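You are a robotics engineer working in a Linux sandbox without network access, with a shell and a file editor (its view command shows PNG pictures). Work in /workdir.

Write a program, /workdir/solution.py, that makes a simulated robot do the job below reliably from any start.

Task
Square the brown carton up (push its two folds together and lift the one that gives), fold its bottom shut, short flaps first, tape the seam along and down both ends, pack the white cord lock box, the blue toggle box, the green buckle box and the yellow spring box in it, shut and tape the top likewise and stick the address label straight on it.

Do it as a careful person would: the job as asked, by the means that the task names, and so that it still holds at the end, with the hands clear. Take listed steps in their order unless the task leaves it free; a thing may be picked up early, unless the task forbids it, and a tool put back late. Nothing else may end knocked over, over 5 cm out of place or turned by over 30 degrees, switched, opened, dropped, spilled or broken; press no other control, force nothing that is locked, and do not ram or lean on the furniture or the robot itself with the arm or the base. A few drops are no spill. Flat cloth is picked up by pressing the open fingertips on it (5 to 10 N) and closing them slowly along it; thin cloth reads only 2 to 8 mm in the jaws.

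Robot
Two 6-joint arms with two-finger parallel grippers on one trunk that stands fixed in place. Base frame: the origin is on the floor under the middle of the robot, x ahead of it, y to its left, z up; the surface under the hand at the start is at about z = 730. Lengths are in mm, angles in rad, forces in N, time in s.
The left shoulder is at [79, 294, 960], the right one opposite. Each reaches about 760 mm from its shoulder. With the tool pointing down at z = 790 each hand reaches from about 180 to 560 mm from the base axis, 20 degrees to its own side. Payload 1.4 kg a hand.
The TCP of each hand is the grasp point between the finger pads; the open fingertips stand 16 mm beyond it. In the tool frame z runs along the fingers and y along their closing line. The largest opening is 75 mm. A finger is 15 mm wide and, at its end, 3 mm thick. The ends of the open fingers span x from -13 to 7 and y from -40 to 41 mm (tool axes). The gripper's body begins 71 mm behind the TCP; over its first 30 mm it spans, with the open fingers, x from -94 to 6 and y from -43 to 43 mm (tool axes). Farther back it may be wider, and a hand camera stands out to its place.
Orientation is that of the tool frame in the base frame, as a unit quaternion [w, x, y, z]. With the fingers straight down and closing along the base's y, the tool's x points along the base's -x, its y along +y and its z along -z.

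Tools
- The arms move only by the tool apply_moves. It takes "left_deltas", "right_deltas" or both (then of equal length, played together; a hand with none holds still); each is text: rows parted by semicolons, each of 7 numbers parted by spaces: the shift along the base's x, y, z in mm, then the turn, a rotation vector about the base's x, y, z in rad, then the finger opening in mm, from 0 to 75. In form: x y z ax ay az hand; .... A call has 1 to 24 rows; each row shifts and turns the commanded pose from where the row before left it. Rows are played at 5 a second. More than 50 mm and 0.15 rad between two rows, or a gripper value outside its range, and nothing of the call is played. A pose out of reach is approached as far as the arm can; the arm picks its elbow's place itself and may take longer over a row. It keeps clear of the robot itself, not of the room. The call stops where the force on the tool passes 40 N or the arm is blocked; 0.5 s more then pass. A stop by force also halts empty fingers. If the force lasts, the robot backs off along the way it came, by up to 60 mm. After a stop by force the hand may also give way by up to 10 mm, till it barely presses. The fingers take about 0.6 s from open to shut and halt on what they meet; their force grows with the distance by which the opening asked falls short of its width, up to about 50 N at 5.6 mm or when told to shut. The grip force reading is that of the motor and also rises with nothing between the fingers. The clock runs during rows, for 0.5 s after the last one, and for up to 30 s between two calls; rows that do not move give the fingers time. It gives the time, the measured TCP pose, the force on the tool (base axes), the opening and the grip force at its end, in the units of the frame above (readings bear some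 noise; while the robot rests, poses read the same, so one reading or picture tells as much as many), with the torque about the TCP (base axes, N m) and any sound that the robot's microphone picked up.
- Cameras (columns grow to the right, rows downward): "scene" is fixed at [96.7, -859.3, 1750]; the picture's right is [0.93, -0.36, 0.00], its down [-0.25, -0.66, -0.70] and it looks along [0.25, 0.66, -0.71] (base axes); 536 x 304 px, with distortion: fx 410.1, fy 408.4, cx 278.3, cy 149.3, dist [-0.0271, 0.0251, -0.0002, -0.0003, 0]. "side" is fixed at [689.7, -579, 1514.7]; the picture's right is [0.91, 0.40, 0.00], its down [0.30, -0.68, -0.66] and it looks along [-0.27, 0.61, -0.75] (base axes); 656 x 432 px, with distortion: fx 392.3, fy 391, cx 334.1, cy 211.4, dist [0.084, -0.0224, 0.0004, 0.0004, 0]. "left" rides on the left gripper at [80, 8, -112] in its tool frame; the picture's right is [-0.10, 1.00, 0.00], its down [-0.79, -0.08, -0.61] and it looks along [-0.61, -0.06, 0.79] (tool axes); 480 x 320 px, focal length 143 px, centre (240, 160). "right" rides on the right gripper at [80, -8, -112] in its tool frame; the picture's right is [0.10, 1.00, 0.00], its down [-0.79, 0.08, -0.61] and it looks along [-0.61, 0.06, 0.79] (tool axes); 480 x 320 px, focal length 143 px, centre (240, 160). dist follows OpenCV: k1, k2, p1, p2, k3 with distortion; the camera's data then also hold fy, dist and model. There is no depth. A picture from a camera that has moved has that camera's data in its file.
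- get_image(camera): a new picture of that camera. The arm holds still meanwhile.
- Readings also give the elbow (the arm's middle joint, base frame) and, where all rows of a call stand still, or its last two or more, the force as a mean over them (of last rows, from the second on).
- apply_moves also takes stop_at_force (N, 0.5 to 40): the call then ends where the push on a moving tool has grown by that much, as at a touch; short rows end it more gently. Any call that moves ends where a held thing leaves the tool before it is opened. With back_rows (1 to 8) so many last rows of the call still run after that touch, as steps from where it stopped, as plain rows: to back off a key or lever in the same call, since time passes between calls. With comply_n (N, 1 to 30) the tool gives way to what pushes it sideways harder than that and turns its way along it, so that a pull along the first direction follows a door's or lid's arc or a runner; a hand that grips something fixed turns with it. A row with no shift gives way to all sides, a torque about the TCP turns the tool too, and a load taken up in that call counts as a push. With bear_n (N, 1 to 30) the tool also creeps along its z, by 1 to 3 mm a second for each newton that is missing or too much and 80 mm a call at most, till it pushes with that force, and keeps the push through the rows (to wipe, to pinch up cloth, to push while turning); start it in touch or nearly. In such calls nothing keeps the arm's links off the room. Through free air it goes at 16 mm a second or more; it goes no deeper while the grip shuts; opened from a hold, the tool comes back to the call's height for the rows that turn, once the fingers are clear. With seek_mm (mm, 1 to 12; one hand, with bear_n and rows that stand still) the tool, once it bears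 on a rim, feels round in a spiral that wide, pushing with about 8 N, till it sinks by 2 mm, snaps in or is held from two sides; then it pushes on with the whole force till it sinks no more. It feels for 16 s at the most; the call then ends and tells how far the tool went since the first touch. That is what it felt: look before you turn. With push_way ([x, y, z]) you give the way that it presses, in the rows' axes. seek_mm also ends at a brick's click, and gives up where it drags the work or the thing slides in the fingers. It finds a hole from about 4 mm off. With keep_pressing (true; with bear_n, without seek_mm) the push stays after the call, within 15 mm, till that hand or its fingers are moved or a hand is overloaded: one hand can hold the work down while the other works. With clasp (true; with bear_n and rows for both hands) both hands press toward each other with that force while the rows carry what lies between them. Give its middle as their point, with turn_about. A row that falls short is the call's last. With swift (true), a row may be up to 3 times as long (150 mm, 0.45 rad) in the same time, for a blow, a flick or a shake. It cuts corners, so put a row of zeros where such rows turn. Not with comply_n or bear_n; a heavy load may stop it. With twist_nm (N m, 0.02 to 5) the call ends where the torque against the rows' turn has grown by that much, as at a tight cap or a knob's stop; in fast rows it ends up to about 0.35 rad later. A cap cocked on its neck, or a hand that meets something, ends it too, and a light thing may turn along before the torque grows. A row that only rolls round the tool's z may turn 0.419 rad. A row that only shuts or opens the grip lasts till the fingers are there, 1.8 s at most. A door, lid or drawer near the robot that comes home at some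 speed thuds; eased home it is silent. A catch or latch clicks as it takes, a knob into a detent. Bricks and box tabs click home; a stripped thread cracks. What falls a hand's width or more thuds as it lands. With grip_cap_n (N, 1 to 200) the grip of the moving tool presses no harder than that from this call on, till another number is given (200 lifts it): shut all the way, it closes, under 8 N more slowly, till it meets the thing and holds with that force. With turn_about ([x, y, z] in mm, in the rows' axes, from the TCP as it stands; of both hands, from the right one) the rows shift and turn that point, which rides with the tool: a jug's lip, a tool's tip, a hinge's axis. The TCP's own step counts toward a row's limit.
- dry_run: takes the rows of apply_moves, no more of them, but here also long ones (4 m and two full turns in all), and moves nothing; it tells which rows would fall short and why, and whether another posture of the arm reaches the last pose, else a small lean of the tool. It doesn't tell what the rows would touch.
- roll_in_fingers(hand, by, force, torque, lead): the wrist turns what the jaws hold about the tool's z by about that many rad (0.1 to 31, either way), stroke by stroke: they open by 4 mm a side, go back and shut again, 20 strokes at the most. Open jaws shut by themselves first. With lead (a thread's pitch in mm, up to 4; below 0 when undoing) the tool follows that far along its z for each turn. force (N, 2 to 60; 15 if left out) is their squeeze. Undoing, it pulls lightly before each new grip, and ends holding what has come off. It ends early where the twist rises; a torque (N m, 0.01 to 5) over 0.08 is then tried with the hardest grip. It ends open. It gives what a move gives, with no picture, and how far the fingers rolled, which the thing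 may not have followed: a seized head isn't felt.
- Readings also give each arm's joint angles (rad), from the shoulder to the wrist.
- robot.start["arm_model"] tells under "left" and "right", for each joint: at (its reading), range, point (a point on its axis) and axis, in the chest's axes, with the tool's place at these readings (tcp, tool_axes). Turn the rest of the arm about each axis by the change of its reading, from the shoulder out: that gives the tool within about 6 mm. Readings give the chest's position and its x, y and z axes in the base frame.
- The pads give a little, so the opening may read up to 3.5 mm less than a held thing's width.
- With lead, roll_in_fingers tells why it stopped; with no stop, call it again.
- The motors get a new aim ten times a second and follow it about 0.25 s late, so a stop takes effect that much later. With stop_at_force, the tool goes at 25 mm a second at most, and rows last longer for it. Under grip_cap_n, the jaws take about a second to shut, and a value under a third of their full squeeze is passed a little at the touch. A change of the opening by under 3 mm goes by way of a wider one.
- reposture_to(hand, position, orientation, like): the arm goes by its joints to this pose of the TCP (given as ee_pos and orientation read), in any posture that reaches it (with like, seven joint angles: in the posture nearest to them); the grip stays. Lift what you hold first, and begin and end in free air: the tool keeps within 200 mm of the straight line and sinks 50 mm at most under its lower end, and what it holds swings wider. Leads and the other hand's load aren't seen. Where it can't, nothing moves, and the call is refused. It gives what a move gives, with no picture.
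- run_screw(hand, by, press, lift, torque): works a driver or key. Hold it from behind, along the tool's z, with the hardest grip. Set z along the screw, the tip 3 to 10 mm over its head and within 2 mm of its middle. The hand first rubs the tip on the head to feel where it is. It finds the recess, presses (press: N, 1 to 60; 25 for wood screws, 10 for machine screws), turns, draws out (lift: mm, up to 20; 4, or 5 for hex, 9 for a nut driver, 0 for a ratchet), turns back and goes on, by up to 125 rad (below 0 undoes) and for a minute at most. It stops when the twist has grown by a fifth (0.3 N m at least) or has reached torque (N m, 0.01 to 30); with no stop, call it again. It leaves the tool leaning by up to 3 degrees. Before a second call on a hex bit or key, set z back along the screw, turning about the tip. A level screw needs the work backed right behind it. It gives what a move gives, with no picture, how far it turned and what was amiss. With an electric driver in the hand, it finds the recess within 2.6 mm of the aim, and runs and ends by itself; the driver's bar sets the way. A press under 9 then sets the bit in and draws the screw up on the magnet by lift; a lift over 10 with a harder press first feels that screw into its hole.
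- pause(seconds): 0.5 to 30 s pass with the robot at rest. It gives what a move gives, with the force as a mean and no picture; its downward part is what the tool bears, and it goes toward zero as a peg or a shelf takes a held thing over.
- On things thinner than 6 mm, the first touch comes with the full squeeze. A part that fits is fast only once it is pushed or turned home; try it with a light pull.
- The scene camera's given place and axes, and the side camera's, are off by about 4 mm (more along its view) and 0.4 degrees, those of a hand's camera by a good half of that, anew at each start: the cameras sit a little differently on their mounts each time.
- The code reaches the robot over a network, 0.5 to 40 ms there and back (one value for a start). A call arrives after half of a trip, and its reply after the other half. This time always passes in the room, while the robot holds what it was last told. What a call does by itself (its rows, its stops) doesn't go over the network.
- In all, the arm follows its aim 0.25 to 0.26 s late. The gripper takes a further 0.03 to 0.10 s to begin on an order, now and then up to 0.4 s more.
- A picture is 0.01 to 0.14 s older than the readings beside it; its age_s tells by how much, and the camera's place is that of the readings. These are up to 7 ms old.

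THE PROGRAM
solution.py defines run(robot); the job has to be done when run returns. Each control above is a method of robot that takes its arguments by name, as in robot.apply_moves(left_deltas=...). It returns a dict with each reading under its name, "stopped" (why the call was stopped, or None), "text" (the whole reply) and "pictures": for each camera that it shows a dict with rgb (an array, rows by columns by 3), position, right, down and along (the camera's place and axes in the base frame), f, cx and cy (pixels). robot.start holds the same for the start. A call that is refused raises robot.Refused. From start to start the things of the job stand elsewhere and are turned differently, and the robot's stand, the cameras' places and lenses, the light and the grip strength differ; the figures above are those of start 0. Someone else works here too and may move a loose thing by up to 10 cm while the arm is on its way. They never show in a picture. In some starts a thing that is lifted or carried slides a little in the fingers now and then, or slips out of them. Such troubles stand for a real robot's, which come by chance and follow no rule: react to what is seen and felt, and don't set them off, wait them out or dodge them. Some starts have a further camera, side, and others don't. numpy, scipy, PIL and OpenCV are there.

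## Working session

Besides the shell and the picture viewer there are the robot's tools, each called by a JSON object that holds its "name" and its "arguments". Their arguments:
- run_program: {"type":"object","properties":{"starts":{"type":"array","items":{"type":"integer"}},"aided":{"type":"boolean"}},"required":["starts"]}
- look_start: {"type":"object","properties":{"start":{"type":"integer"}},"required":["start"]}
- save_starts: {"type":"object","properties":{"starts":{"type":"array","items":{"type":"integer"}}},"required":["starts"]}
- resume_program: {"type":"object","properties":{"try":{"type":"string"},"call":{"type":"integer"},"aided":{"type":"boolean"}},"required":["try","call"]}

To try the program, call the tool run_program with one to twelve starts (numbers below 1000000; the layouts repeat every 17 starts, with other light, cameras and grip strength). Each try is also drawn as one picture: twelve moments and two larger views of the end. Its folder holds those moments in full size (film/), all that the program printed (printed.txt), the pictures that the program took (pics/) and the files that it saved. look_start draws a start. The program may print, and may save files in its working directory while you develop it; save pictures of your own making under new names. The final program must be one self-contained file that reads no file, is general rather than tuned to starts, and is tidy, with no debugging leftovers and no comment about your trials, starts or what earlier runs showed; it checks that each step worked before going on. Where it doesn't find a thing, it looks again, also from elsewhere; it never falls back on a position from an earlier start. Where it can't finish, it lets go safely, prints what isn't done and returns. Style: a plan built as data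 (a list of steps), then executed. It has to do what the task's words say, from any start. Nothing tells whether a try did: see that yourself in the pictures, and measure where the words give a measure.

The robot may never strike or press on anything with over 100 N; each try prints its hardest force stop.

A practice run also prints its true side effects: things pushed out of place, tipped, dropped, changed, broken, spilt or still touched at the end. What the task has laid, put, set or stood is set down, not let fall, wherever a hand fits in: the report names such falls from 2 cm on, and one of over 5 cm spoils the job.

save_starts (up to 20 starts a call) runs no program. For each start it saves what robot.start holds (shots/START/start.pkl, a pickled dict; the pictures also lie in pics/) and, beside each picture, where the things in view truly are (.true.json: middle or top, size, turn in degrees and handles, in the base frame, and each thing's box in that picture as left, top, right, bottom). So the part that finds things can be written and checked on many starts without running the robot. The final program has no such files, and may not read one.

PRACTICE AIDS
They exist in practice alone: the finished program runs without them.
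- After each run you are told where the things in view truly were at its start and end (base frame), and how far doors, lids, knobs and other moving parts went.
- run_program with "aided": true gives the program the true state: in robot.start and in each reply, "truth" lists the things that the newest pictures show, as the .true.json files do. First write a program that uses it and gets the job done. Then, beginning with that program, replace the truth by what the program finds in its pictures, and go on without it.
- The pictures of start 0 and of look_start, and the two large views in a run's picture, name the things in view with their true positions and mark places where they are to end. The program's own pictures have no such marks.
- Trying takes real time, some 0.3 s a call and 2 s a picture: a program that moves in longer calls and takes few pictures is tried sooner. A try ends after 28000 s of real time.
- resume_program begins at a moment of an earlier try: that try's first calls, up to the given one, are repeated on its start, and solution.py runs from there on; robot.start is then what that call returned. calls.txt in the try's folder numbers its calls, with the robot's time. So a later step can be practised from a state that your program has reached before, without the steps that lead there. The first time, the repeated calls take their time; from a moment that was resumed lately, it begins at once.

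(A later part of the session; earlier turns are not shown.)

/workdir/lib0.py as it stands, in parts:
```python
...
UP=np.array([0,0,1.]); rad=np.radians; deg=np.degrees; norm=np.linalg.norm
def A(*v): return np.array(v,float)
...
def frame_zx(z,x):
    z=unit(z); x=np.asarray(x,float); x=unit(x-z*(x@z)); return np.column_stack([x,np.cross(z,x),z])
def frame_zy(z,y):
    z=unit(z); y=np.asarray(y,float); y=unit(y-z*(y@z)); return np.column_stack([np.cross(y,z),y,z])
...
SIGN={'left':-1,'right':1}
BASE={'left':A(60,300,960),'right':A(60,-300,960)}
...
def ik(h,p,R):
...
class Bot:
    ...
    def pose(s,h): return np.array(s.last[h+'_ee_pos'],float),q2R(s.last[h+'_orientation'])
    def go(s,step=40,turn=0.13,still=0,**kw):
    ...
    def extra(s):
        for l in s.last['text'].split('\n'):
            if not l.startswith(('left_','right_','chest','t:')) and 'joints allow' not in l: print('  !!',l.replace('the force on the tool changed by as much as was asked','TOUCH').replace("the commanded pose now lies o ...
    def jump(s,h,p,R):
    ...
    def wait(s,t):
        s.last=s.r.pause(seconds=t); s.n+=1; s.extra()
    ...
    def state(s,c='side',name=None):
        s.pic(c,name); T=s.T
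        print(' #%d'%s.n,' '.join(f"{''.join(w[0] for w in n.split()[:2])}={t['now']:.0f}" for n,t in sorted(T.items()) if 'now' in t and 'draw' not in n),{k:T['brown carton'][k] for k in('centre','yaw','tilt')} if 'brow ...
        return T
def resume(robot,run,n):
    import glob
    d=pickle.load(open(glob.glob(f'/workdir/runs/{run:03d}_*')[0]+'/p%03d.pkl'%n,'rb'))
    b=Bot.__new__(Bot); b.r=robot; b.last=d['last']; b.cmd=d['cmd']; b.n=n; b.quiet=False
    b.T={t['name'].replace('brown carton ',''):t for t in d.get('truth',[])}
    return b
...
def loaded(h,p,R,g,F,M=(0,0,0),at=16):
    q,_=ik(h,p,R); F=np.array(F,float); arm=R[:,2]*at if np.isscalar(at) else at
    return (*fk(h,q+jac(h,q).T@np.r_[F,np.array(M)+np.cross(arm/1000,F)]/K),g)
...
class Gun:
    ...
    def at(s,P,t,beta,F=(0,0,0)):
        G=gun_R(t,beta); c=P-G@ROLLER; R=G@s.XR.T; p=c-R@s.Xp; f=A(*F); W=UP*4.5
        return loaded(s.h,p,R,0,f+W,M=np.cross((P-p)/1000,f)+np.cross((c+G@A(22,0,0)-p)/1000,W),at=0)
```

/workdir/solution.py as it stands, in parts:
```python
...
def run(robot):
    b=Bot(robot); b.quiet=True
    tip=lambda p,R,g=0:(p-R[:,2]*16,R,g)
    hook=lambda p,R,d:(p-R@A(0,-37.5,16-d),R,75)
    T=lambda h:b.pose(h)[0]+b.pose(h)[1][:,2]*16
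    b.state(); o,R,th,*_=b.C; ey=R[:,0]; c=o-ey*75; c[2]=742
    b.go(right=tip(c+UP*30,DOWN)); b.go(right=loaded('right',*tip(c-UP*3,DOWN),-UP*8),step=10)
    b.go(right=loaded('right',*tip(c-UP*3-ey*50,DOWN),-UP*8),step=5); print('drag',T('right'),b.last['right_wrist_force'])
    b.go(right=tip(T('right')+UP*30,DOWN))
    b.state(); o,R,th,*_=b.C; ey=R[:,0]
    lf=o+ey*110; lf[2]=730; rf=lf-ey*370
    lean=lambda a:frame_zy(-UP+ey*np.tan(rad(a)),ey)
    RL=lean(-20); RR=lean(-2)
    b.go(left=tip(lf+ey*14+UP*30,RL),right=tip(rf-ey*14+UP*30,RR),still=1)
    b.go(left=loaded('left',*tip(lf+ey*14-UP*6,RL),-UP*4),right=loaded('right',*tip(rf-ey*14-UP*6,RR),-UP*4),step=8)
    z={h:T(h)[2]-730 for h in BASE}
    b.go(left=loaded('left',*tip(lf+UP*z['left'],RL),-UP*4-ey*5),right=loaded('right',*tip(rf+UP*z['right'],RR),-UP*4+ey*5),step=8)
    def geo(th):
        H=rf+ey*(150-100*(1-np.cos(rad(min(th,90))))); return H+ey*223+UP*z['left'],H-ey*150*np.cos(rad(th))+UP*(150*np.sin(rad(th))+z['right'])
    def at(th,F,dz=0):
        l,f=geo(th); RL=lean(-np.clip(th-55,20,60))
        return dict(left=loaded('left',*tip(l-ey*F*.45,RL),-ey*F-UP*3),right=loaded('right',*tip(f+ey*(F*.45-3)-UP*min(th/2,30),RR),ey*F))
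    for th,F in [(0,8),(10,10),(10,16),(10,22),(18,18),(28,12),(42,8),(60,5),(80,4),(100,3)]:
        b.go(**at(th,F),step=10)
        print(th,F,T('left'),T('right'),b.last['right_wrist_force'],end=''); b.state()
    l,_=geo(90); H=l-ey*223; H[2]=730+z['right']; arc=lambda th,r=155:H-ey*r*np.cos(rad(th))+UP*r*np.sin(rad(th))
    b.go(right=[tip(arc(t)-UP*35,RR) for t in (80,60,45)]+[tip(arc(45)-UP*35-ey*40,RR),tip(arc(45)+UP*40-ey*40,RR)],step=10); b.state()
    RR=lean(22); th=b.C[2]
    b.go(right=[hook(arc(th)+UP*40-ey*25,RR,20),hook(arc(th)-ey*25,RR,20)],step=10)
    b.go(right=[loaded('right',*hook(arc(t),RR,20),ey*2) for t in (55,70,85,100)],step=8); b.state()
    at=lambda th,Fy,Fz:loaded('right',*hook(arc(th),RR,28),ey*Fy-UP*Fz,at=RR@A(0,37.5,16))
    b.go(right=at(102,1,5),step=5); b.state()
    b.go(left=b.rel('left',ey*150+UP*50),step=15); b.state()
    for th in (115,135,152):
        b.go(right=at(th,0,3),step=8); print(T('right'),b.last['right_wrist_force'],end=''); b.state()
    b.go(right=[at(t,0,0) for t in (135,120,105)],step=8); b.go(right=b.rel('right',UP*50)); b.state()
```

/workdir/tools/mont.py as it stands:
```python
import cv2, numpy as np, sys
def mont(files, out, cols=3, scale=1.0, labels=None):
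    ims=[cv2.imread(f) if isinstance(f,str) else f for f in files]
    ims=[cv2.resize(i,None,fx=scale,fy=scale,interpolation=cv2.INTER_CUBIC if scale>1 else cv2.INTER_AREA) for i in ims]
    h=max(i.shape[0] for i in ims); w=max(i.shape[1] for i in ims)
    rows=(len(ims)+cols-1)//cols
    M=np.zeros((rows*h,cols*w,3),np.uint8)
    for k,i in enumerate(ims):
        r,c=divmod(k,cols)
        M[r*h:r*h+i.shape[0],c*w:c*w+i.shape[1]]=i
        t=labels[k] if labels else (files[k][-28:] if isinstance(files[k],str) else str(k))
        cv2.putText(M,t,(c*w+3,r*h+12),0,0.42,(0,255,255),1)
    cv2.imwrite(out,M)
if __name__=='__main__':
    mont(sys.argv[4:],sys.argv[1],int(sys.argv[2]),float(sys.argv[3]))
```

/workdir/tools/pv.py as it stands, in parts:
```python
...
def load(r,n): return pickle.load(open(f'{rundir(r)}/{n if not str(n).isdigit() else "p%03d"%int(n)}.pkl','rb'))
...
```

```bash
cd /workdir && head -4 runs/028_start4/printed.txt && python3 - <<'E'
import sys; sys.path[:0]=['.','tools']
from pv import *
for r,ns in((28,(25,27,29,31,34)),(24,(21,23,25))):
  for n in ns:
    d=load(r,n); l=d['last']; print(n,l['left_ee_pos'],l['left_wrist_force'],l['left_moment'],l['left_joint angles'],ik('left',*d['cmd']['left'][:2])[0],[(t['centre'],t['yaw'],t['tilt']) for t in d['truth'] if 'yellow' in t['name']])
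E
python3 tools/pv.py 28 3 420 150 470,150,800 27 29 31
```

```text
 #1 th=2  mid [448. -52. 736.] u [0. 1. 0.] w [ 1. -0.  0.] 
drag [450.63 -76.53 742.36] [0.9, 3.5, 8.7]
 #6 th=2  mid [451. -77. 736.] u [0. 1. 0.] w [ 1. -0.  0.] 
0 8 [450.72 101.31 732.78] [ 452.09 -264.72  729.91] [0.2, -9.5, 0.3] #11 th=2  mid [451. -79. 736.] u [ 0.  1. -0.] w [ 1. -0.  0.] 
25 [451.5, 97.2, 747.2] [-2.5, 11.1, 6.2] [0.16, -0.03, -0.01] [0.351, 0.983, 0.0, 1.349, 0.726, 1.328, 0.375] [0.41 1.01 1.33 0.62 1.2  0.43] [([493.0, 209.0, 748.0], 143.0, 0)]
27 [452.9, 89.8, 746.9] [-2.2, 15.3, 8.0] [0.19, -0.06, 0.02] [0.361, 0.993, 0.0, 1.33, 0.728, 1.321, 0.41] [0.44 1.04 1.31 0.57 1.15 0.47] [([493.0, 209.0, 748.0], 143.0, 0)]
29 [454.9, 89.7, 746.7] [-3.0, 25.5, 20.7] [0.35, -0.04, 0.02] [0.26, 0.979, 0.0, 1.47, 0.531, 1.025, 0.421] [0.37 1.06 1.48 0.28 0.85 0.48] [([493.0, 209.0, 748.0], 143.0, 0)]
31 [456.9, 91.4, 748.2] [0.8, 2.1, -1.5] [-0.07, 0.0, 0.01] [0.258, 0.976, 0.0, 1.466, 0.536, 1.031, 0.415] [0.37 1.06 1.48 0.28 0.85 0.48] [([493.0, 209.0, 748.0], 143.0, 0)]
34 [457.9, 91.3, 748.4] [0.2, 1.0, 0.7] [0.01, 0.01, -0.06] [0.257, 0.976, 0.0, 1.466, 0.531, 1.031, 0.417] [0.37 1.06 1.48 0.28 0.85 0.48] [([493.0, 209.0, 748.0], 143.0, 0)]
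21 [450.3, 81.7, 747.7] [0.2, 17.0, 12.7] [0.34, 0.0, 0.0] [0.353, 0.983, 0.0, 1.37, 0.674, 1.246, 0.422] [0.44 1.03 1.38 0.46 1.03 0.5 ] [([493.0, 209.0, 748.0], 143.0, 0)]
23 [450.9, 82.7, 746.9] [-4.1, 31.2, 22.6] [0.45, -0.1, 0.05] [0.278, 0.984, 0.0, 1.457, 0.55, 1.033, 0.468] [0.41 1.06 1.47 0.2  0.82 0.56] [([493.0, 209.0, 748.0], 143.0, 0)]
25 [449.0, 85.0, 751.5] [0.5, 0.3, 0.4] [-0.01, -0.01, 0.02] [0.269, 0.976, 0.0, 1.461, 0.567, 1.019, 0.463] [0.27 0.97 1.46 0.57 1.02 0.46] [([493.0, 209.0, 748.0], 143.0, 0)]
```

View /workdir/v/m.png

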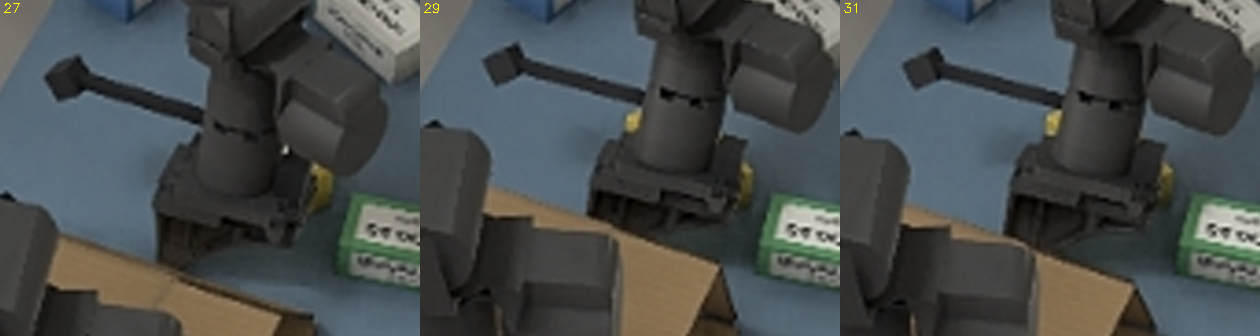

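```bash
cd /workdir
python3 - <<'E'
s=open('solution.py').read()
a=s.index("    b.state(); o,R,th,*_=b.C; ey=R[:,0]; c="); b=s.index("    b.state(); o,R,th,*_=b.C; ey=R[:,0]\n")
s=s[:a]+s[b:]
s=s.replace("100*(1-np.cos(rad(min(th,90))))","np.interp(th,[28,42,60,80],[0,25,60,100])")
s=s.replace("tip(l-ey*F*.45,RL),-ey*F-UP*3)","tip(l-ey*F*.45+UP*(10 if 20<th<85 else 0),RL),-ey*F-UP*(F*np.sin(rad(th))*.45 if 20<th<85 else 3))").replace("-UP*min(th/2,30),RR),ey*F)","-UP*np.interp(th,[0,10,60,85],[0,5,10,25]),RR),ey*F+UP*F*np.sin(rad(th))*.4)")
s=s.replace("(80,4),(100,3)","(80,4),(86,3)").replace("for t in (80,60,45)]+[tip(arc(45)-UP*35-ey*40,RR),tip(arc(45)+UP*40-ey*40,RR)]","for t in (70,55,40)]+[tip(arc(35)-UP*35-ey*30,RR),tip(arc(35)+UP*40-ey*30,RR)]").replace("(55,70,85,100)],step=8)","(40,55,70,85,100)],left=[at(t,2)['left'] for t in (86,86,90,100,100)],step=8)")
open('solution.py','w').write(s)
s=open('lib0.py').read()
s=s.replace("and 'joints allow' not in l:","and 'joints allow' not in l and 'stops so far' not in l:")
open('lib0.py','w').write(s)
E
```

```text
(no output)
```

{"name": "run_program", "arguments": {"starts": [4], "aided": true}}

```text
start 4: the program ran to its end; ended at 50 s after 44 calls; force stops 0; side effects: none; picture: runs/029_start4/film.png
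truly, at the start (base frame, mm): white cord lock box middle [525.0, 378.0, 748.0], turned 149.0 degrees; brown carton inside top [408.0, 23.0, 808.0], turned -90.0 degrees; blue toggle box middle [325.0, 371.0, 748.0], turned -108.0 degrees; green buckle box middle [616.0, 167.0, 748.0], turned -173.0 degrees; yellow spring box middle [493.0, 209.0, 748.0], turned 143.0 degrees; address label middle [643.0, -357.0, 805.0], turned -90.0 degrees; brown carton back bottom flap middle [364.0, -127.0, 741.0], turned to 0.0 degrees (shut 90.0, open 0.0); brown carton left bottom flap middle [368.0, 58.0, 738.0], turned to 0.0 degrees (shut 90.0, open 0.0); brown carton front bottom flap middle [364.0, 23.0, 732.0], turned to 0.0 degrees (shut 90.0, open 0.0); brown carton right bottom flap middle [368.0, -162.0, 734.0], turned to -0.0 degrees (shut 90.0, open 0.0); brown carton left wall middle [448.0, 58.0, 738.0], turned to 2.0 degrees (shut 90.0, open 0.0); brown carton back wall middle [448.0, -127.0, 741.0], turned to 178.0 degrees (shut 90.0, open 0.0); brown carton right wall middle [448.0, -162.0, 734.0], turned to 2.0 degrees (shut 90.0, open 0.0); brown carton left top flap middle [528.0, 58.0, 738.0], turned to 0.0 degrees (shut 90.0, open 0.0); brown carton front top flap middle [532.0, 23.0, 732.0], turned to 0.0 degrees (shut 90.0, open 0.0); brown carton back top flap middle [532.0, -127.0, 741.0], turned to 0.0 degrees (shut 90.0, open 0.0)
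truly, at the end (base frame, mm): brown carton middle [456.0, -40.0, 732.0], turned -91.0 degrees; white cord lock box middle [525.0, 378.0, 748.0], turned 149.0 degrees; brown carton inside top [416.0, -39.0, 808.0], turned -91.0 degrees; blue toggle box middle [325.0, 371.0, 748.0], turned -108.0 degrees; green buckle box middle [616.0, 167.0, 748.0], turned -173.0 degrees; yellow spring box middle [491.0, 217.0, 748.0], turned 145.0 degrees; address label middle [643.0, -357.0, 805.0], turned -90.0 degrees; brown carton back wall middle [456.0, -34.0, 885.0], turned to 87.8 degrees (shut 90.0, open 0.0); brown carton back bottom flap middle [372.0, -32.0, 885.0], turned to 0.0 degrees (shut 90.0, open 0.0); brown carton back top flap middle [540.0, -36.0, 885.0], turned to 0.0 degrees (shut 90.0, open 0.0); brown carton left wall middle [458.0, 75.0, 809.0], turned to 92.2 degrees (shut 90.0, open 0.0); brown carton right wall middle [454.0, -149.0, 809.0], turned to 92.2 degrees (shut 90.0, open 0.0); brown carton left bottom flap middle [378.0, 76.0, 809.0], turned to 0.0 degrees (shut 90.0, open 0.0); brown carton right bottom flap middle [374.0, -147.0, 809.0], turned to -0.0 degrees (shut 90.0, open 0.0); brown carton right top flap middle [534.0, -150.0, 809.0], turned to -0.0 degrees (shut 90.0, open 0.0); brown carton left top flap middle [538.0, 73.0, 809.0], turned to 1.0 degrees (shut 90.0, open 0.0)
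truly, parts that move: brown carton back bottom flap turns from 90 (shut) to 0 (open) degrees: 0 at the start, 0 to 0 on the way, 0 at the end; brown carton left bottom flap turns from 90 (shut) to 0 (open) degrees: 0 at the start, 0 to 0 on the way, 0 at the end; brown carton front bottom flap turns from 90 (shut) to 0 (open) degrees: 0 at the start, 0 to 0 on the way, 0 at the end; brown carton right bottom flap turns from 90 (shut) to 0 (open) degrees: -0 at the start, -0 to -0 on the way, -0 at the end; brown carton left wall turns from 90 (shut) to 0 (open) degrees: 2 at the start, 2 to 135 on the way, 92.2 at the end; brown carton back wall turns from 90 (shut) to 0 (open) degrees: 178 at the start, 45 to 178 on the way, 87.8 at the end; brown carton right wall turns from 90 (shut) to 0 (open) degrees: 2 at the start, 2 to 135 on the way, 92.2 at the end; brown carton left top flap turns from 90 (shut) to 0 (open) degrees: 0 at the start, 0 to 1 on the way, 1 at the end
 #1 th=2  mid [448. -52. 736.] u [0. 1. 0.] w [ 1. -0.  0.] 
0 8 [449.21 127.84 732.37] [ 449.16 -238.52  730.31] [-0.7, -9.7, 0.3] #6 th=2  mid [448. -53. 736.] u [-0.  1. -0.] w [ 1.  0. -0.] 
10 10 [448.97 127.47 732.56] [ 446.9  -236.88  743.4 ] [0.4, -11.6, -1.3] #8 th=2  mid [447. -52. 743.] u [ 0.    1.   -0.03] w [ 1. -0.  0.] 
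10 16 [448.46 125.08 732.99] [ 449.06 -233.49  747.5 ] [-0.2, -17.8, 1.4] #10 th=8  mid [448. -52. 745.] u [-0.  1. -0.] w [1. 0. 0.] 
10 22 [448.3  122.92 733.32] [ 450.56 -230.36  751.7 ] [0.5, -25.2, 2.7] #12 th=10  mid [449. -51. 747.] u [-0.01  1.    0.  ] w [ 1.    0.01 -0.  ] 
18 18 [448.71 124.51 733.18] [ 451.43 -225.76  777.9 ] [0.0, -18.1, 3.8] #14 th=20  mid [449. -48. 760.] u [-0.01  1.    0.  ] w [1.   0.01 0.  ] 
28 12 [448.69 127.   733.25] [ 451.95 -217.78  800.71] [0.8, -11.3, 4.2] #16 th=30  mid [449. -43. 771.] u [-0.01  1.   -0.  ] w [1.   0.01 0.  ] 
42 8 [443.94 112.36 732.68] [ 449.92 -215.79  828.9 ] [-0.1, -6.1, 2.5] #18 th=44  mid [446. -48. 786.] u [-0.02  1.    0.  ] w [1.   0.02 0.  ] 
60 5 [444.47  83.11 733.  ] [ 448.83 -217.95  853.7 ] [0.4, -3.8, 3.1] #20 th=58  mid [446. -64. 798.] u [-0.01  1.    0.01] w [ 1.    0.01 -0.  ] 
80 4 [447.1   66.96 733.18] [ 449.25 -215.91  862.81] [-0.3, -4.7, 5.5] #22 th=66  mid [447. -70. 803.] u [-0.    1.    0.01] w [1. 0. 0.] 
86 3 [447.79  67.72 733.02] [ 449.18 -202.44  868.41] [-0.6, -2.9, 3.9] #24 th=72  mid [447. -63. 806.] u [-0.    1.    0.01] w [1. 0. 0.] 
 #27 th=22  mid [ 451. -146.  762.] u [0.01 1.   0.  ] w [ 1.   -0.01  0.  ] 
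 #31 th=105  mid [451. -55. 812.] u [ 0.01  1.   -0.03] w [ 1.   -0.01  0.  ] 
 #33 th=108 lt=1 mid [452. -54. 807.] u [-0.    1.    0.02] w [1. 0. 0.] 
 #35 th=107 lt=1 mid [452. -53. 805.] u [-0.01  1.   -0.  ] w [ 1.    0.01 -0.  ] 
[444.77 -86.25 853.36] [-1.1, -1.3, 0.4] #37 th=122 lt=1 mid [451. -33. 797.] u [-0.  1.  0.] w [ 1.  0. -0.] 
[445.2  -46.81 834.64] [-1.8, -2.6, 4.7] #39 th=135 lt=1 mid [453.  -2. 786.] u [ 0.01  1.   -0.  ] w [ 1.   -0.01 -0.  ] 
[448.38 -31.09 832.57] [-3.5, -7.8, 18.5] #41 th=135 lt=1 mid [457.  13. 786.] u [ 0.02  1.   -0.  ] w [ 1.   -0.02  0.  ] 
 #44 th=92 lt=1 mid [456. -37. 809.] u [ 0.02  1.   -0.  ] w [ 1.   -0.02  0.  ]
```

```bash
cd /workdir
cat > solution.py <<'E'
import sys,os
sys.path.insert(0,'/workdir')
from lib0 import *
def run(robot):
    b=resume(robot,29,44); b.quiet=True
    tip=lambda p,R,g=0:(p-R[:,2]*16,R,g)
    T=lambda h:b.pose(h)[0]+b.pose(h)[1][:,2]*16
    b.state(); o,R,th,*_=b.C; u=R[:,0]; c=o+R@A(-75*np.cos(rad(th)),77,0); f=np.cross(u,UP)
    def at(h,c,a,out,F=0,al=45):
        n=u*SIGN[h]; d=f*np.sin(rad(a))+UP*np.cos(rad(a)); R=frame_zx(n*np.cos(rad(al))+d*np.sin(rad(al)),np.cross(u,d))
        return loaded(h,*tip(c-n*(114+out-F*.45),R),n*F)
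    both=lambda L,**k:b.go(**{h:[at(h,*a) for a in L] for h in BASE},**k)
    both([(c+UP*130,170,60),(c+UP*60,130,40),(c,110,30)]); b.state()
    both([(c,110,-3,1),(c,110,-3,5)],step=8); b.state(); print(T('left'),T('right'),b.last['right_wrist_force'])
    both([(c+UP*85,110,-3,5)],step=12); b.state()
    for a in (140,170,198): both([(c+UP*85,a,-3,5)],step=12,turn=.08); b.state(); print(T('left'),T('right'),b.last['right_wrist_force'])
    both([(c+UP*35,198,-3,5)],step=8); b.state()
    both([(c+UP*42,198,30)],step=8); b.state()
E
```

```text
(no output)
```

{"name": "resume_program", "arguments": {"try": "029_start4", "call": 44, "aided": true}}

```text
start 4: the program ran to its end; ended at 67 s after 17 calls; force stops 0; side effects: none; picture: runs/030_start4/film.png
truly, at the start (base frame, mm): white cord lock box middle [525.0, 378.0, 748.0], turned 149.0 degrees; brown carton inside top [408.0, 23.0, 808.0], turned -90.0 degrees; blue toggle box middle [325.0, 371.0, 748.0], turned -108.0 degrees; green buckle box middle [616.0, 167.0, 748.0], turned -173.0 degrees; yellow spring box middle [493.0, 209.0, 748.0], turned 143.0 degrees; address label middle [643.0, -357.0, 805.0], turned -90.0 degrees; brown carton back bottom flap middle [364.0, -127.0, 741.0], turned to 0.0 degrees (shut 90.0, open 0.0); brown carton left bottom flap middle [368.0, 58.0, 738.0], turned to 0.0 degrees (shut 90.0, open 0.0); brown carton front bottom flap middle [364.0, 23.0, 732.0], turned to 0.0 degrees (shut 90.0, open 0.0); brown carton right bottom flap middle [368.0, -162.0, 734.0], turned to -0.0 degrees (shut 90.0, open 0.0); brown carton left wall middle [448.0, 58.0, 738.0], turned to 2.0 degrees (shut 90.0, open 0.0); brown carton back wall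 middle [448.0, -127.0, 741.0], turned to 178.0 degrees (shut 90.0, open 0.0); brown carton right wall middle [448.0, -162.0, 734.0], turned to 2.0 degrees (shut 90.0, open 0.0); brown carton left top flap middle [528.0, 58.0, 738.0], turned to 0.0 degrees (shut 90.0, open 0.0); brown carton front top flap middle [532.0, 23.0, 732.0], turned to 0.0 degrees (shut 90.0, open 0.0); brown carton back top flap middle [532.0, -127.0, 741.0], turned to 0.0 degrees (shut 90.0, open 0.0)
truly, at the end (base frame, mm): brown carton middle [455.0, -49.0, 732.0], turned -93.0 degrees; white cord lock box middle [525.0, 378.0, 748.0], turned 149.0 degrees; brown carton inside top [416.0, -47.0, 808.0], turned -93.0 degrees; blue toggle box middle [325.0, 371.0, 748.0], turned -108.0 degrees; green buckle box middle [616.0, 167.0, 748.0], turned -173.0 degrees; yellow spring box middle [491.0, 217.0, 748.0], turned 145.0 degrees; address label middle [643.0, -357.0, 805.0], turned -90.0 degrees; brown carton right wall middle [450.0, -163.0, 809.0], turned to 88.3 degrees (shut 90.0, open 0.0); brown carton left wall middle [460.0, 61.0, 809.0], turned to 88.3 degrees (shut 90.0, open 0.0); brown carton right top flap middle [530.0, -166.0, 808.0], turned to -0.0 degrees (shut 90.0, open 0.0); brown carton right bottom flap middle [370.0, -159.0, 808.0], turned to -0.0 degrees (shut 90.0, open 0.0); brown carton left top flap middle [540.0, 56.0, 809.0], turned to 1.0 degrees (shut 90.0, open 0.0); brown carton left bottom flap middle [380.0, 64.0, 809.0], turned to 0.0 degrees (shut 90.0, open 0.0); brown carton back wall middle [455.0, -53.0, 885.0], turned to 91.7 degrees (shut 90.0, open 0.0); brown carton back top flap middle [539.0, -57.0, 885.0], turned to 0.0 degrees (shut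 90.0, open 0.0); brown carton back bottom flap middle [371.0, -49.0, 885.0], turned to 0.0 degrees (shut 90.0, open 0.0)
truly, parts that move: brown carton back bottom flap turns from 90 (shut) to 0 (open) degrees: 0 at the start, 0 to 0 on the way, 0 at the end; brown carton left bottom flap turns from 90 (shut) to 0 (open) degrees: 0 at the start, 0 to 0 on the way, 0 at the end; brown carton front bottom flap turns from 90 (shut) to 0 (open) degrees: 0 at the start, 0 to 0.1 on the way, 0.1 at the end; brown carton right bottom flap turns from 90 (shut) to 0 (open) degrees: -0 at the start, -0 to -0 on the way, -0 at the end; brown carton left wall turns from 90 (shut) to 0 (open) degrees: 2 at the start, 2 to 135 on the way, 88.3 at the end; brown carton back wall turns from 90 (shut) to 0 (open) degrees: 178 at the start, 45 to 178 on the way, 91.7 at the end; brown carton right wall turns from 90 (shut) to 0 (open) degrees: 2 at the start, 2 to 135 on the way, 88.3 at the end; brown carton left top flap turns from 90 (shut) to 0 (open) degrees: 0 at the start, 0 to 1 on the way, 1 at the end
 #45 th=92 lt=1 mid [456. -37. 809.] u [0.02 1.   0.  ] w [ 1.   -0.02  0.  ] 
 #47 th=88 lt=1 mid [456. -42. 809.] u [0.02 1.   0.  ] w [ 1.   -0.02  0.  ] 
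 #49 th=91 lt=1 mid [457. -36. 809.] u [0.02 1.   0.  ] w [ 1.   -0.02  0.  ] 
[458.63  74.57 812.51] [ 453.99 -148.21  813.51] [-0.3, -7.6, 1.5]
 #51 th=92 lt=1 mid [452. -35. 881.] u [ 0.04  1.   -0.01] w [ 1.   -0.04 -0.02] 
 #53 th=95 lt=1 mid [451. -36. 886.] u [0.06 1.   0.03] w [ 0.87 -0.04 -0.49] 
[458.08  74.71 892.33] [ 449.3  -148.08  892.71] [-1.4, -4.9, -1.3]
 #55 th=111 lt=1 mid [448. -40. 877.] u [0.13 0.99 0.1 ] w [ 0.91 -0.08 -0.42] 
[460.82  70.85 893.42] [ 446.1  -145.22  893.43] [-2.8, -4.8, -1.3]
 #57 th=113 lt=1 mid [445. -41. 877.] u [0.14 0.99 0.09] w [ 0.78 -0.06 -0.62] 
[458.7   70.49 893.53] [ 449.17 -145.94  896.26] [-1.4, -4.9, -1.0]
 #59 th=118 lt=1 mid [458. -42. 831.] u [0.05 0.99 0.15] w [ 1.   -0.05 -0.03] 
 #61 th=88 ft=1 lt=1 mid [455. -51. 809.] u [0.04 1.   0.  ] w [ 1.   -0.04 -0.  ]
```

```bash
cd /workdir && python3 tools/pv.py 30 3 420 250 450,-40,880 49 51 53 55 57 59
```

```text
(no output)
```

View /workdir/v/m.png

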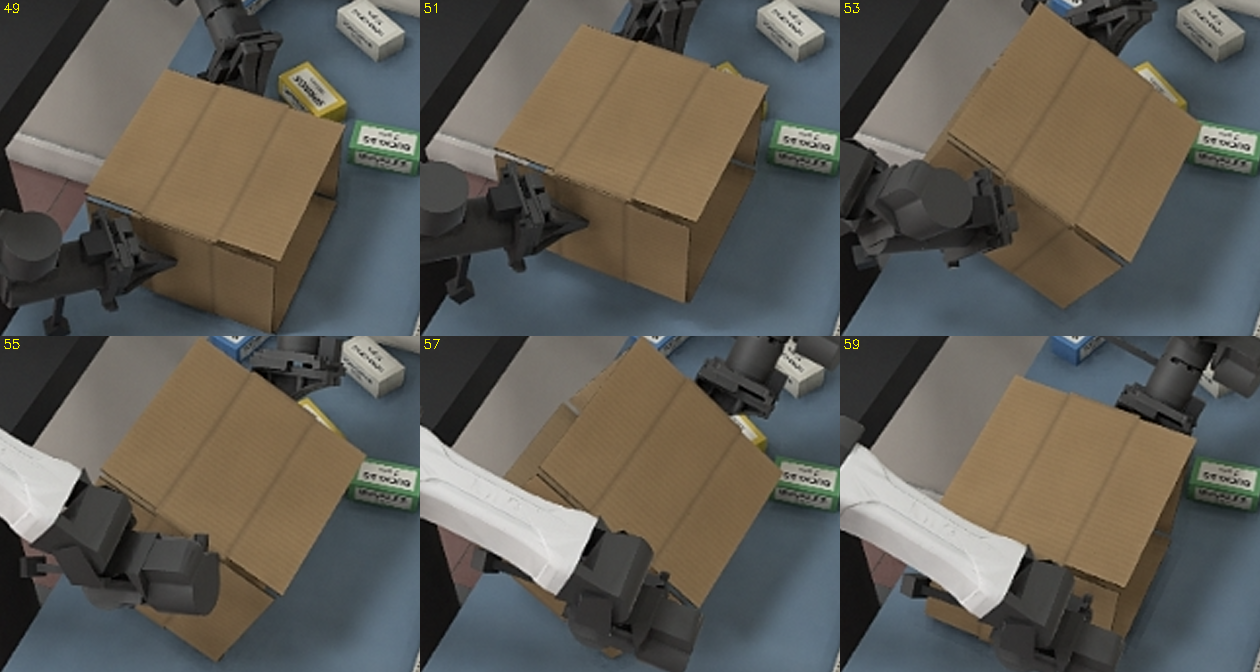

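```bash
cd /workdir && sed -i 's/c+UP\*85/c+UP*120/g; s/for a in (140,170,198)/for a in (140,170,194)/; s/,198,/,194,/g; s/al=45/al=38/' solution.py
```

```text
(no output)
```

{"name": "resume_program", "arguments": {"try": "029_start4", "call": 44, "aided": true}}

```text
start 4: the program ran to its end; ended at 68 s after 17 calls; force stops 0; side effects: none; picture: runs/031_start4/film.png
truly, at the start (base frame, mm): white cord lock box middle [525.0, 378.0, 748.0], turned 149.0 degrees; brown carton inside top [408.0, 23.0, 808.0], turned -90.0 degrees; blue toggle box middle [325.0, 371.0, 748.0], turned -108.0 degrees; green buckle box middle [616.0, 167.0, 748.0], turned -173.0 degrees; yellow spring box middle [493.0, 209.0, 748.0], turned 143.0 degrees; address label middle [643.0, -357.0, 805.0], turned -90.0 degrees; brown carton back bottom flap middle [364.0, -127.0, 741.0], turned to 0.0 degrees (shut 90.0, open 0.0); brown carton left bottom flap middle [368.0, 58.0, 738.0], turned to 0.0 degrees (shut 90.0, open 0.0); brown carton front bottom flap middle [364.0, 23.0, 732.0], turned to 0.0 degrees (shut 90.0, open 0.0); brown carton right bottom flap middle [368.0, -162.0, 734.0], turned to -0.0 degrees (shut 90.0, open 0.0); brown carton left wall middle [448.0, 58.0, 738.0], turned to 2.0 degrees (shut 90.0, open 0.0); brown carton back wall middle [448.0, -127.0, 741.0], turned to 178.0 degrees (shut 90.0, open 0.0); brown carton right wall middle [448.0, -162.0, 734.0], turned to 2.0 degrees (shut 90.0, open 0.0); brown carton left top flap middle [528.0, 58.0, 738.0], turned to 0.0 degrees (shut 90.0, open 0.0); brown carton front top flap middle [532.0, 23.0, 732.0], turned to 0.0 degrees (shut 90.0, open 0.0); brown carton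 back top flap middle [532.0, -127.0, 741.0], turned to 0.0 degrees (shut 90.0, open 0.0)
truly, at the end (base frame, mm): brown carton middle [372.0, -39.0, 851.0], turned -97.0 degrees; white cord lock box middle [525.0, 378.0, 748.0], turned 149.0 degrees; brown carton inside top [448.0, -48.0, 891.0], turned -97.0 degrees; blue toggle box middle [325.0, 371.0, 748.0], turned -108.0 degrees; green buckle box middle [616.0, 167.0, 748.0], turned -173.0 degrees; yellow spring box middle [491.0, 217.0, 748.0], turned 145.0 degrees; address label middle [643.0, -357.0, 805.0], turned -90.0 degrees; brown carton left wall middle [462.0, 74.0, 851.0], turned to 98.1 degrees (shut 90.0, open 0.0); brown carton right wall middle [436.0, -148.0, 851.0], turned to 98.1 degrees (shut 90.0, open 0.0); brown carton left bottom flap middle [462.0, 74.0, 931.0], turned to 0.0 degrees (shut 90.0, open 0.0); brown carton right bottom flap middle [435.0, -148.0, 931.0], turned to -0.0 degrees (shut 90.0, open 0.0); brown carton left top flap middle [462.0, 73.0, 772.0], turned to 1.0 degrees (shut 90.0, open 0.0); brown carton right top flap middle [435.0, -148.0, 772.0], turned to -0.0 degrees (shut 90.0, open 0.0); brown carton back wall middle [525.0, -36.0, 851.0], turned to 81.9 degrees (shut 90.0, open 0.0); brown carton back bottom flap middle [525.0, -36.0, 935.0], turned to 0.0 degrees (shut 90.0, open 0.0); brown carton front bottom flap middle [372.0, -39.0, 935.0], turned to 0.1 degrees (shut 90.0, open 0.0)
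truly, parts that move: brown carton back bottom flap turns from 90 (shut) to 0 (open) degrees: 0 at the start, 0 to 0 on the way, 0 at the end; brown carton left bottom flap turns from 90 (shut) to 0 (open) degrees: 0 at the start, 0 to 0 on the way, 0 at the end; brown carton front bottom flap turns from 90 (shut) to 0 (open) degrees: 0 at the start, 0 to 0.1 on the way, 0.1 at the end; brown carton right bottom flap turns from 90 (shut) to 0 (open) degrees: -0 at the start, -0 to -0 on the way, -0 at the end; brown carton left wall turns from 90 (shut) to 0 (open) degrees: 2 at the start, 2 to 98.9 on the way, 98.1 at the end; brown carton back wall turns from 90 (shut) to 0 (open) degrees: 178 at the start, 81.1 to 178 on the way, 81.9 at the end; brown carton right wall turns from 90 (shut) to 0 (open) degrees: 2 at the start, 2 to 98.9 on the way, 98.1 at the end; brown carton left top flap turns from 90 (shut) to 0 (open) degrees: 0 at the start, 0 to 1 on the way, 1 at the end
 #45 th=92 lt=1 mid [456. -38. 809.] u [ 0.02  1.   -0.  ] w [ 1.   -0.02  0.  ] 
 #47 th=88 lt=1 mid [456. -42. 809.] u [0.02 1.   0.  ] w [ 1.   -0.02 -0.  ] 
 #49 th=92 lt=1 mid [459. -36. 809.] u [0.04 1.   0.  ] w [ 1.   -0.04 -0.  ] 
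[459.34  74.9  811.58] [ 454.2  -148.14  813.96] [-0.6, -7.8, 1.9]
 #51 th=92 lt=1 mid [453. -36. 915.] u [ 0.04  1.   -0.02] w [ 1.   -0.04 -0.02] 
 #53 th=95 lt=1 mid [453. -36. 919.] u [0.08 1.   0.02] w [ 0.87 -0.06 -0.5 ] 
[459.63  74.92 924.97] [ 450.33 -148.24  927.04] [-1.6, -5.3, -1.4]
 #55 th=98 lt=1 mid [450. -37. 918.] u [0.11 0.99 0.03] w [ 0.5  -0.03 -0.86] 
[460.76  74.12 924.2 ] [ 449.7  -148.51  926.85] [-2.8, -5.0, -1.4]
 #57 th=99 lt=1 mid [447. -38. 920.] u [0.13 0.99 0.02] w [ 0.11  0.01 -0.99] 
[458.97  73.25 925.4 ] [ 449.17 -149.81  927.73] [-4.1, -5.5, -1.4]
 #59 th=99 lt=1 mid [450. -37. 851.] u [ 0.13  0.99 -0.  ] w [ 0. -0. -1.] 
 #61 th=98 lt=1 mid [449. -37. 851.] u [0.12 0.99 0.  ] w [ 0.  0. -1.]
```

```bash
cd /workdir
cat > solution.py <<'E'
import sys,os
sys.path.insert(0,'/workdir')
from lib0 import *
def run(robot):
    b=resume(robot,31,61); b.quiet=True
    tip=lambda p,R,g=0:(p-R[:,2]*16,R,g)
    T=lambda h:b.pose(h)[0]+b.pose(h)[1][:,2]*16
    H={h:A(*b.T[h+' bottom flap']['pivot']) for h in BASE}; N={h:np.cross(A(*b.T[h+' bottom flap']['axis']),UP) for h in BASE}
    def at(h,a,r=55):
        n=N[h]; R=frame_zy(-UP+n*np.tan(rad(np.interp(a,[0,90,130],[50,35,25]))),n*SIGN[h])
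        return tip(H[h]+r*(UP*np.cos(rad(a))+n*np.sin(rad(a))),R)
    both=lambda L,**k:b.go(**{h:[at(h,a) for a in L] for h in BASE},step=10,**k)
    both([-30]); b.state()
    for top in (30,90,115,150):
        L=list(range(0,top,15))+[top]; both(L); print(top,T('right'),b.last['right_wrist_force'],end=''); b.state()
        both(L[::-1]); b.state()
    b.wait(30); b.state()
    both(L); b.wait(10); b.state(); both(L[::-1]); b.state()
E
```

```text
(no output)
```

{"name": "resume_program", "arguments": {"try": "031_start4", "call": 61, "aided": true}}

```text
start 4: the program ran to its end; ended at 148 s after 25 calls; force stops 0; side effects: none; picture: runs/032_start4/film.png
truly, at the start (base frame, mm): white cord lock box middle [525.0, 378.0, 748.0], turned 149.0 degrees; brown carton inside top [408.0, 23.0, 808.0], turned -90.0 degrees; blue toggle box middle [325.0, 371.0, 748.0], turned -108.0 degrees; green buckle box middle [616.0, 167.0, 748.0], turned -173.0 degrees; yellow spring box middle [493.0, 209.0, 748.0], turned 143.0 degrees; address label middle [643.0, -357.0, 805.0], turned -90.0 degrees; brown carton back bottom flap middle [364.0, -127.0, 741.0], turned to 0.0 degrees (shut 90.0, open 0.0); brown carton left bottom flap middle [368.0, 58.0, 738.0], turned to 0.0 degrees (shut 90.0, open 0.0); brown carton front bottom flap middle [364.0, 23.0, 732.0], turned to 0.0 degrees (shut 90.0, open 0.0); brown carton right bottom flap middle [368.0, -162.0, 734.0], turned to -0.0 degrees (shut 90.0, open 0.0); brown carton left wall middle [448.0, 58.0, 738.0], turned to 2.0 degrees (shut 90.0, open 0.0); brown carton back wall middle [448.0, -127.0, 741.0], turned to 178.0 degrees (shut 90.0, open 0.0); brown carton right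 wall middle [448.0, -162.0, 734.0], turned to 2.0 degrees (shut 90.0, open 0.0); brown carton left top flap middle [528.0, 58.0, 738.0], turned to 0.0 degrees (shut 90.0, open 0.0); brown carton front top flap middle [532.0, 23.0, 732.0], turned to 0.0 degrees (shut 90.0, open 0.0); brown carton back top flap middle [532.0, -127.0, 741.0], turned to 0.0 degrees (shut 90.0, open 0.0)
truly, at the end (base frame, mm): brown carton middle [389.0, 13.0, 851.0], turned -103.0 degrees; white cord lock box middle [525.0, 378.0, 748.0], turned 149.0 degrees; brown carton inside top [464.0, -4.0, 891.0], turned -103.0 degrees; blue toggle box middle [325.0, 371.0, 748.0], turned -108.0 degrees; green buckle box middle [616.0, 167.0, 748.0], turned -173.0 degrees; yellow spring box middle [491.0, 217.0, 748.0], turned 145.0 degrees; address label middle [643.0, -357.0, 805.0], turned -90.0 degrees; brown carton left bottom flap middle [480.0, 68.0, 906.0], turned to 69.9 degrees (shut 90.0, open 0.0); brown carton right bottom flap middle [445.0, -90.0, 921.0], turned to 42.5 degrees (shut 90.0, open 0.0); brown carton front bottom flap middle [388.0, 13.0, 935.0], turned to -1.4 degrees (shut 90.0, open 0.0); brown carton left wall middle [488.0, 103.0, 851.0], turned to 88.6 degrees (shut 90.0, open 0.0); brown carton right wall middle [439.0, -115.0, 851.0], turned to 88.6 degrees (shut 90.0, open 0.0); brown carton back bottom flap middle [539.0, -25.0, 935.0], turned to -1.5 degrees (shut 90.0, open 0.0); brown carton back wall middle [538.0, -24.0, 851.0], turned to 91.4 degrees (shut 90.0, open 0.0); brown carton left top flap middle [488.0, 103.0, 771.0], turned to 1.3 degrees (shut 90.0, open 0.0); brown carton right top flap middle [438.0, -115.0, 771.0], turned to -0.4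 degrees (shut 90.0, open 0.0)
truly, parts that move: brown carton back bottom flap turns from 90 (shut) to 0 (open) degrees: 0 at the start, -3.5 to 4.4 on the way, -1.5 at the end; brown carton left bottom flap turns from 90 (shut) to 0 (open) degrees: 0 at the start, 0 to 117.6 on the way, 69.9 at the end; brown carton front bottom flap turns from 90 (shut) to 0 (open) degrees: 0 at the start, -3 to 0.1 on the way, -1.4 at the end; brown carton right bottom flap turns from 90 (shut) to 0 (open) degrees: -0 at the start, -0 to 74.9 on the way, 42.5 at the end; brown carton left wall turns from 90 (shut) to 0 (open) degrees: 2 at the start, 2 to 99.1 on the way, 88.6 at the end; brown carton back wall turns from 90 (shut) to 0 (open) degrees: 178 at the start, 80.9 to 178 on the way, 91.4 at the end; brown carton right wall turns from 90 (shut) to 0 (open) degrees: 2 at the start, 2 to 99.1 on the way, 88.6 at the end; brown carton left top flap turns from 90 (shut) to 0 (open) degrees: 0 at the start, 0 to 1.3 on the way, 1.3 at the end
 #63 th=98 lt=1 mid [449. -37. 851.] u [0.12 0.99 0.  ] w [ 0.  0. -1.] 
30 [ 435.99 -133.58  942.79] [0.2, -6.2, 3.7] #65 th=99 lt=1 lb=12 rb=17 mid [454. -36. 851.] u [0.17 0.99 0.  ] w [ 0.  0. -1.] 
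 #67 th=94 lt=1 lb=2 rb=6 mid [450. -40. 851.] u [ 0.15  0.99 -0.  ] w [ 0. -0. -1.] 
90 [ 440.22 -106.78  919.  ] [-1.6, -7.3, 8.3] #69 th=94 fb=-3 bb=-4 lt=1 lb=64 rb=61 mid [457. -40. 851.] u [ 0.17  0.99 -0.  ] w [ 0. -0. -1.] 
 #71 th=93 fb=-2 bb=-2 lt=1 lb=31 rb=30 mid [451. -41. 851.] u [0.17 0.99 0.  ] w [ 0.  0. -1.] 
115 [ 454.69 -106.17  911.82] [-2.3, -6.4, 10.6] #73 th=92 fb=-2 bb=1 lt=1 lb=76 rb=67 mid [467. -38. 851.] u [0.15 0.99 0.  ] w [-0.01  0.   -1.  ] 
 #75 th=92 fb=-2 bb=-1 lt=1 lb=38 rb=34 mid [452. -36. 851.] u [ 0.18  0.98 -0.  ] w [-0. -0. -1.] 
150 [ 470.21 -110.85  901.32] [-1.0, -2.5, 16.3] #77 th=91 fb=-1 bb=4 lt=1 lb=89 rb=75 mid [480. -35. 850.] u [0.17 0.98 0.  ] w [-0.03  0.01 -1.  ] 
 #79 th=89 fb=-1 bb=-2 lt=1 lb=47 rb=40 mid [455. -28. 851.] u [ 0.19  0.98 -0.  ] w [ 0. -0. -1.] 
 #81 th=89 fb=-1 bb=-2 lt=1 lb=47 rb=40 mid [455. -28. 851.] u [ 0.19  0.98 -0.  ] w [ 0. -0. -1.] 
 #84 th=88 ft=-1 fb=-1 lt=1 lb=118 rb=75 mid [478. -28. 849.] u [0.18 0.98 0.  ] w [-0.03  0.01 -1.  ] 
 #86 th=89 fb=-1 bb=-2 lt=1 lb=70 rb=42 mid [463.  -6. 851.] u [0.22 0.98 0.  ] w [-0.  0. -1.]
```

```bash
cd /workdir && python3 - <<'E'
s=open('solution.py').read()
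s=s.replace("return tip(H[h]+r*","return tip(H[h]+R[:,0]*40+r*").replace("[50,35,25]","[45,35,30]").replace("b.wait(30); b.state()\n","\n")
open('solution.py','w').write(s)
E
```

```text
(no output)
```

{"name": "resume_program", "arguments": {"try": "031_start4", "call": 61, "aided": true}}

```text
start 4: the program ran to its end; ended at 117 s after 23 calls; force stops 0; side effects: none; picture: runs/033_start4/film.png
truly, at the start (base frame, mm): white cord lock box middle [525.0, 378.0, 748.0], turned 149.0 degrees; brown carton inside top [408.0, 23.0, 808.0], turned -90.0 degrees; blue toggle box middle [325.0, 371.0, 748.0], turned -108.0 degrees; green buckle box middle [616.0, 167.0, 748.0], turned -173.0 degrees; yellow spring box middle [493.0, 209.0, 748.0], turned 143.0 degrees; address label middle [643.0, -357.0, 805.0], turned -90.0 degrees; brown carton back bottom flap middle [364.0, -127.0, 741.0], turned to 0.0 degrees (shut 90.0, open 0.0); brown carton left bottom flap middle [368.0, 58.0, 738.0], turned to 0.0 degrees (shut 90.0, open 0.0); brown carton front bottom flap middle [364.0, 23.0, 732.0], turned to 0.0 degrees (shut 90.0, open 0.0); brown carton right bottom flap middle [368.0, -162.0, 734.0], turned to -0.0 degrees (shut 90.0, open 0.0); brown carton left wall middle [448.0, 58.0, 738.0], turned to 2.0 degrees (shut 90.0, open 0.0); brown carton back wall middle [448.0, -127.0, 741.0], turned to 178.0 degrees (shut 90.0, open 0.0); brown carton right wall middle [448.0, -162.0, 734.0], turned to 2.0 degrees (shut 90.0, open 0.0); brown carton left top flap middle [528.0, 58.0, 738.0], turned to 0.0 degrees (shut 90.0, open 0.0); brown carton front top flap middle [532.0, 23.0, 732.0], turned to 0.0 degrees (shut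 90.0, open 0.0); brown carton back top flap middle [532.0, -127.0, 741.0], turned to 0.0 degrees (shut 90.0, open 0.0)
truly, at the end (base frame, mm): brown carton middle [377.0, -35.0, 851.0], turned -100.0 degrees; white cord lock box middle [525.0, 378.0, 748.0], turned 149.0 degrees; brown carton inside top [453.0, -49.0, 891.0], turned -100.0 degrees; blue toggle box middle [325.0, 371.0, 748.0], turned -108.0 degrees; green buckle box middle [616.0, 167.0, 748.0], turned -173.0 degrees; yellow spring box middle [491.0, 217.0, 748.0], turned 145.0 degrees; address label middle [643.0, -357.0, 805.0], turned -90.0 degrees; brown carton right bottom flap middle [439.0, -120.0, 901.0], turned to 77.9 degrees (shut 90.0, open 0.0); brown carton left bottom flap middle [467.0, 26.0, 901.0], turned to 78.1 degrees (shut 90.0, open 0.0); brown carton left wall middle [473.0, 63.0, 851.0], turned to 91.3 degrees (shut 90.0, open 0.0); brown carton right wall middle [434.0, -157.0, 851.0], turned to 91.3 degrees (shut 90.0, open 0.0); brown carton front bottom flap middle [376.0, -35.0, 935.0], turned to -1.4 degrees (shut 90.0, open 0.0); brown carton back bottom flap middle [530.0, -59.0, 935.0], turned to -1.4 degrees (shut 90.0, open 0.0); brown carton left top flap middle [473.0, 63.0, 772.0], turned to 0.9 degrees (shut 90.0, open 0.0); brown carton right top flap middle [434.0, -157.0, 772.0], turned to -0.0 degrees (shut 90.0, open 0.0); brown carton back wall middle [529.0, -58.0, 851.0], turned to 88.7 degrees (shut 90.0, open 0.0)
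truly, parts that move: brown carton back bottom flap turns from 90 (shut) to 0 (open) degrees: 0 at the start, -1.5 to 0 on the way, -1.4 at the end; brown carton left bottom flap turns from 90 (shut) to 0 (open) degrees: 0 at the start, 0 to 129.8 on the way, 78.1 at the end; brown carton front bottom flap turns from 90 (shut) to 0 (open) degrees: 0 at the start, -1.8 to 0.1 on the way, -1.4 at the end; brown carton right bottom flap turns from 90 (shut) to 0 (open) degrees: -0 at the start, -0 to 129.6 on the way, 77.9 at the end; brown carton left wall turns from 90 (shut) to 0 (open) degrees: 2 at the start, 2 to 98.4 on the way, 91.3 at the end; brown carton back wall turns from 90 (shut) to 0 (open) degrees: 178 at the start, 81.6 to 178 on the way, 88.7 at the end; brown carton right wall turns from 90 (shut) to 0 (open) degrees: 2 at the start, 2 to 98.4 on the way, 91.3 at the end; brown carton left top flap turns from 90 (shut) to 0 (open) degrees: 0 at the start, 0 to 1 on the way, 0.9 at the end
 #63 th=98 lt=1 mid [449. -37. 851.] u [0.12 0.99 0.  ] w [ 0.  0. -1.] 
30 [ 396.06 -131.93  944.  ] [0.8, -6.2, 5.2] #65 th=98 fb=-1 lt=1 lb=14 rb=20 mid [451. -37. 851.] u [ 0.14  0.99 -0.  ] w [ 0. -0. -1.] 
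 #67 th=96 fb=-1 lt=1 lb=2 rb=7 mid [450. -43. 851.] u [ 0.16  0.99 -0.  ] w [ 0. -0. -1.] 
90 [ 399.78 -102.08  909.32] [1.1, -4.7, 5.1] #69 th=93 fb=-2 bb=-2 lt=1 lb=72 rb=76 mid [454. -47. 851.] u [ 0.17  0.99 -0.  ] w [-0. -0. -1.] 
 #71 th=93 fb=-2 bb=-2 lt=1 lb=36 rb=38 mid [453. -48. 851.] u [ 0.17  0.99 -0.  ] w [-0.  0. -1.] 
115 [399.22 -95.31 889.37] [-0.5, -1.6, 3.2] #73 th=92 fb=-2 bb=-2 lt=1 lb=96 rb=98 mid [453. -46. 851.] u [0.17 0.98 0.  ] w [ 0. -0. -1.] 
 #75 th=92 fb=-2 bb=-2 lt=1 lb=50 rb=50 mid [453. -46. 851.] u [ 0.18  0.98 -0.  ] w [ 0. -0. -1.] 
150 [ 397.56 -105.9   861.74] [0.8, 3.5, 2.9] #77 th=92 fb=-2 lt=1 lb=127 rb=128 mid [454. -46. 851.] u [ 0.18  0.98 -0.  ] w [-0. -0. -1.] 
 #79 th=92 fb=-2 bb=-2 lt=1 lb=66 rb=67 mid [453. -46. 851.] u [ 0.18  0.98 -0.  ] w [ 0. -0. -1.] 
 #82 th=92 fb=-1 lt=1 lb=130 rb=130 mid [454. -47. 851.] u [ 0.18  0.98 -0.  ] w [-0. -0. -1.] 
 #84 th=91 fb=-1 bb=-1 lt=1 lb=78 rb=78 mid [453. -47. 851.] u [0.17 0.98 0.  ] w [ 0.  0. -1.]
```

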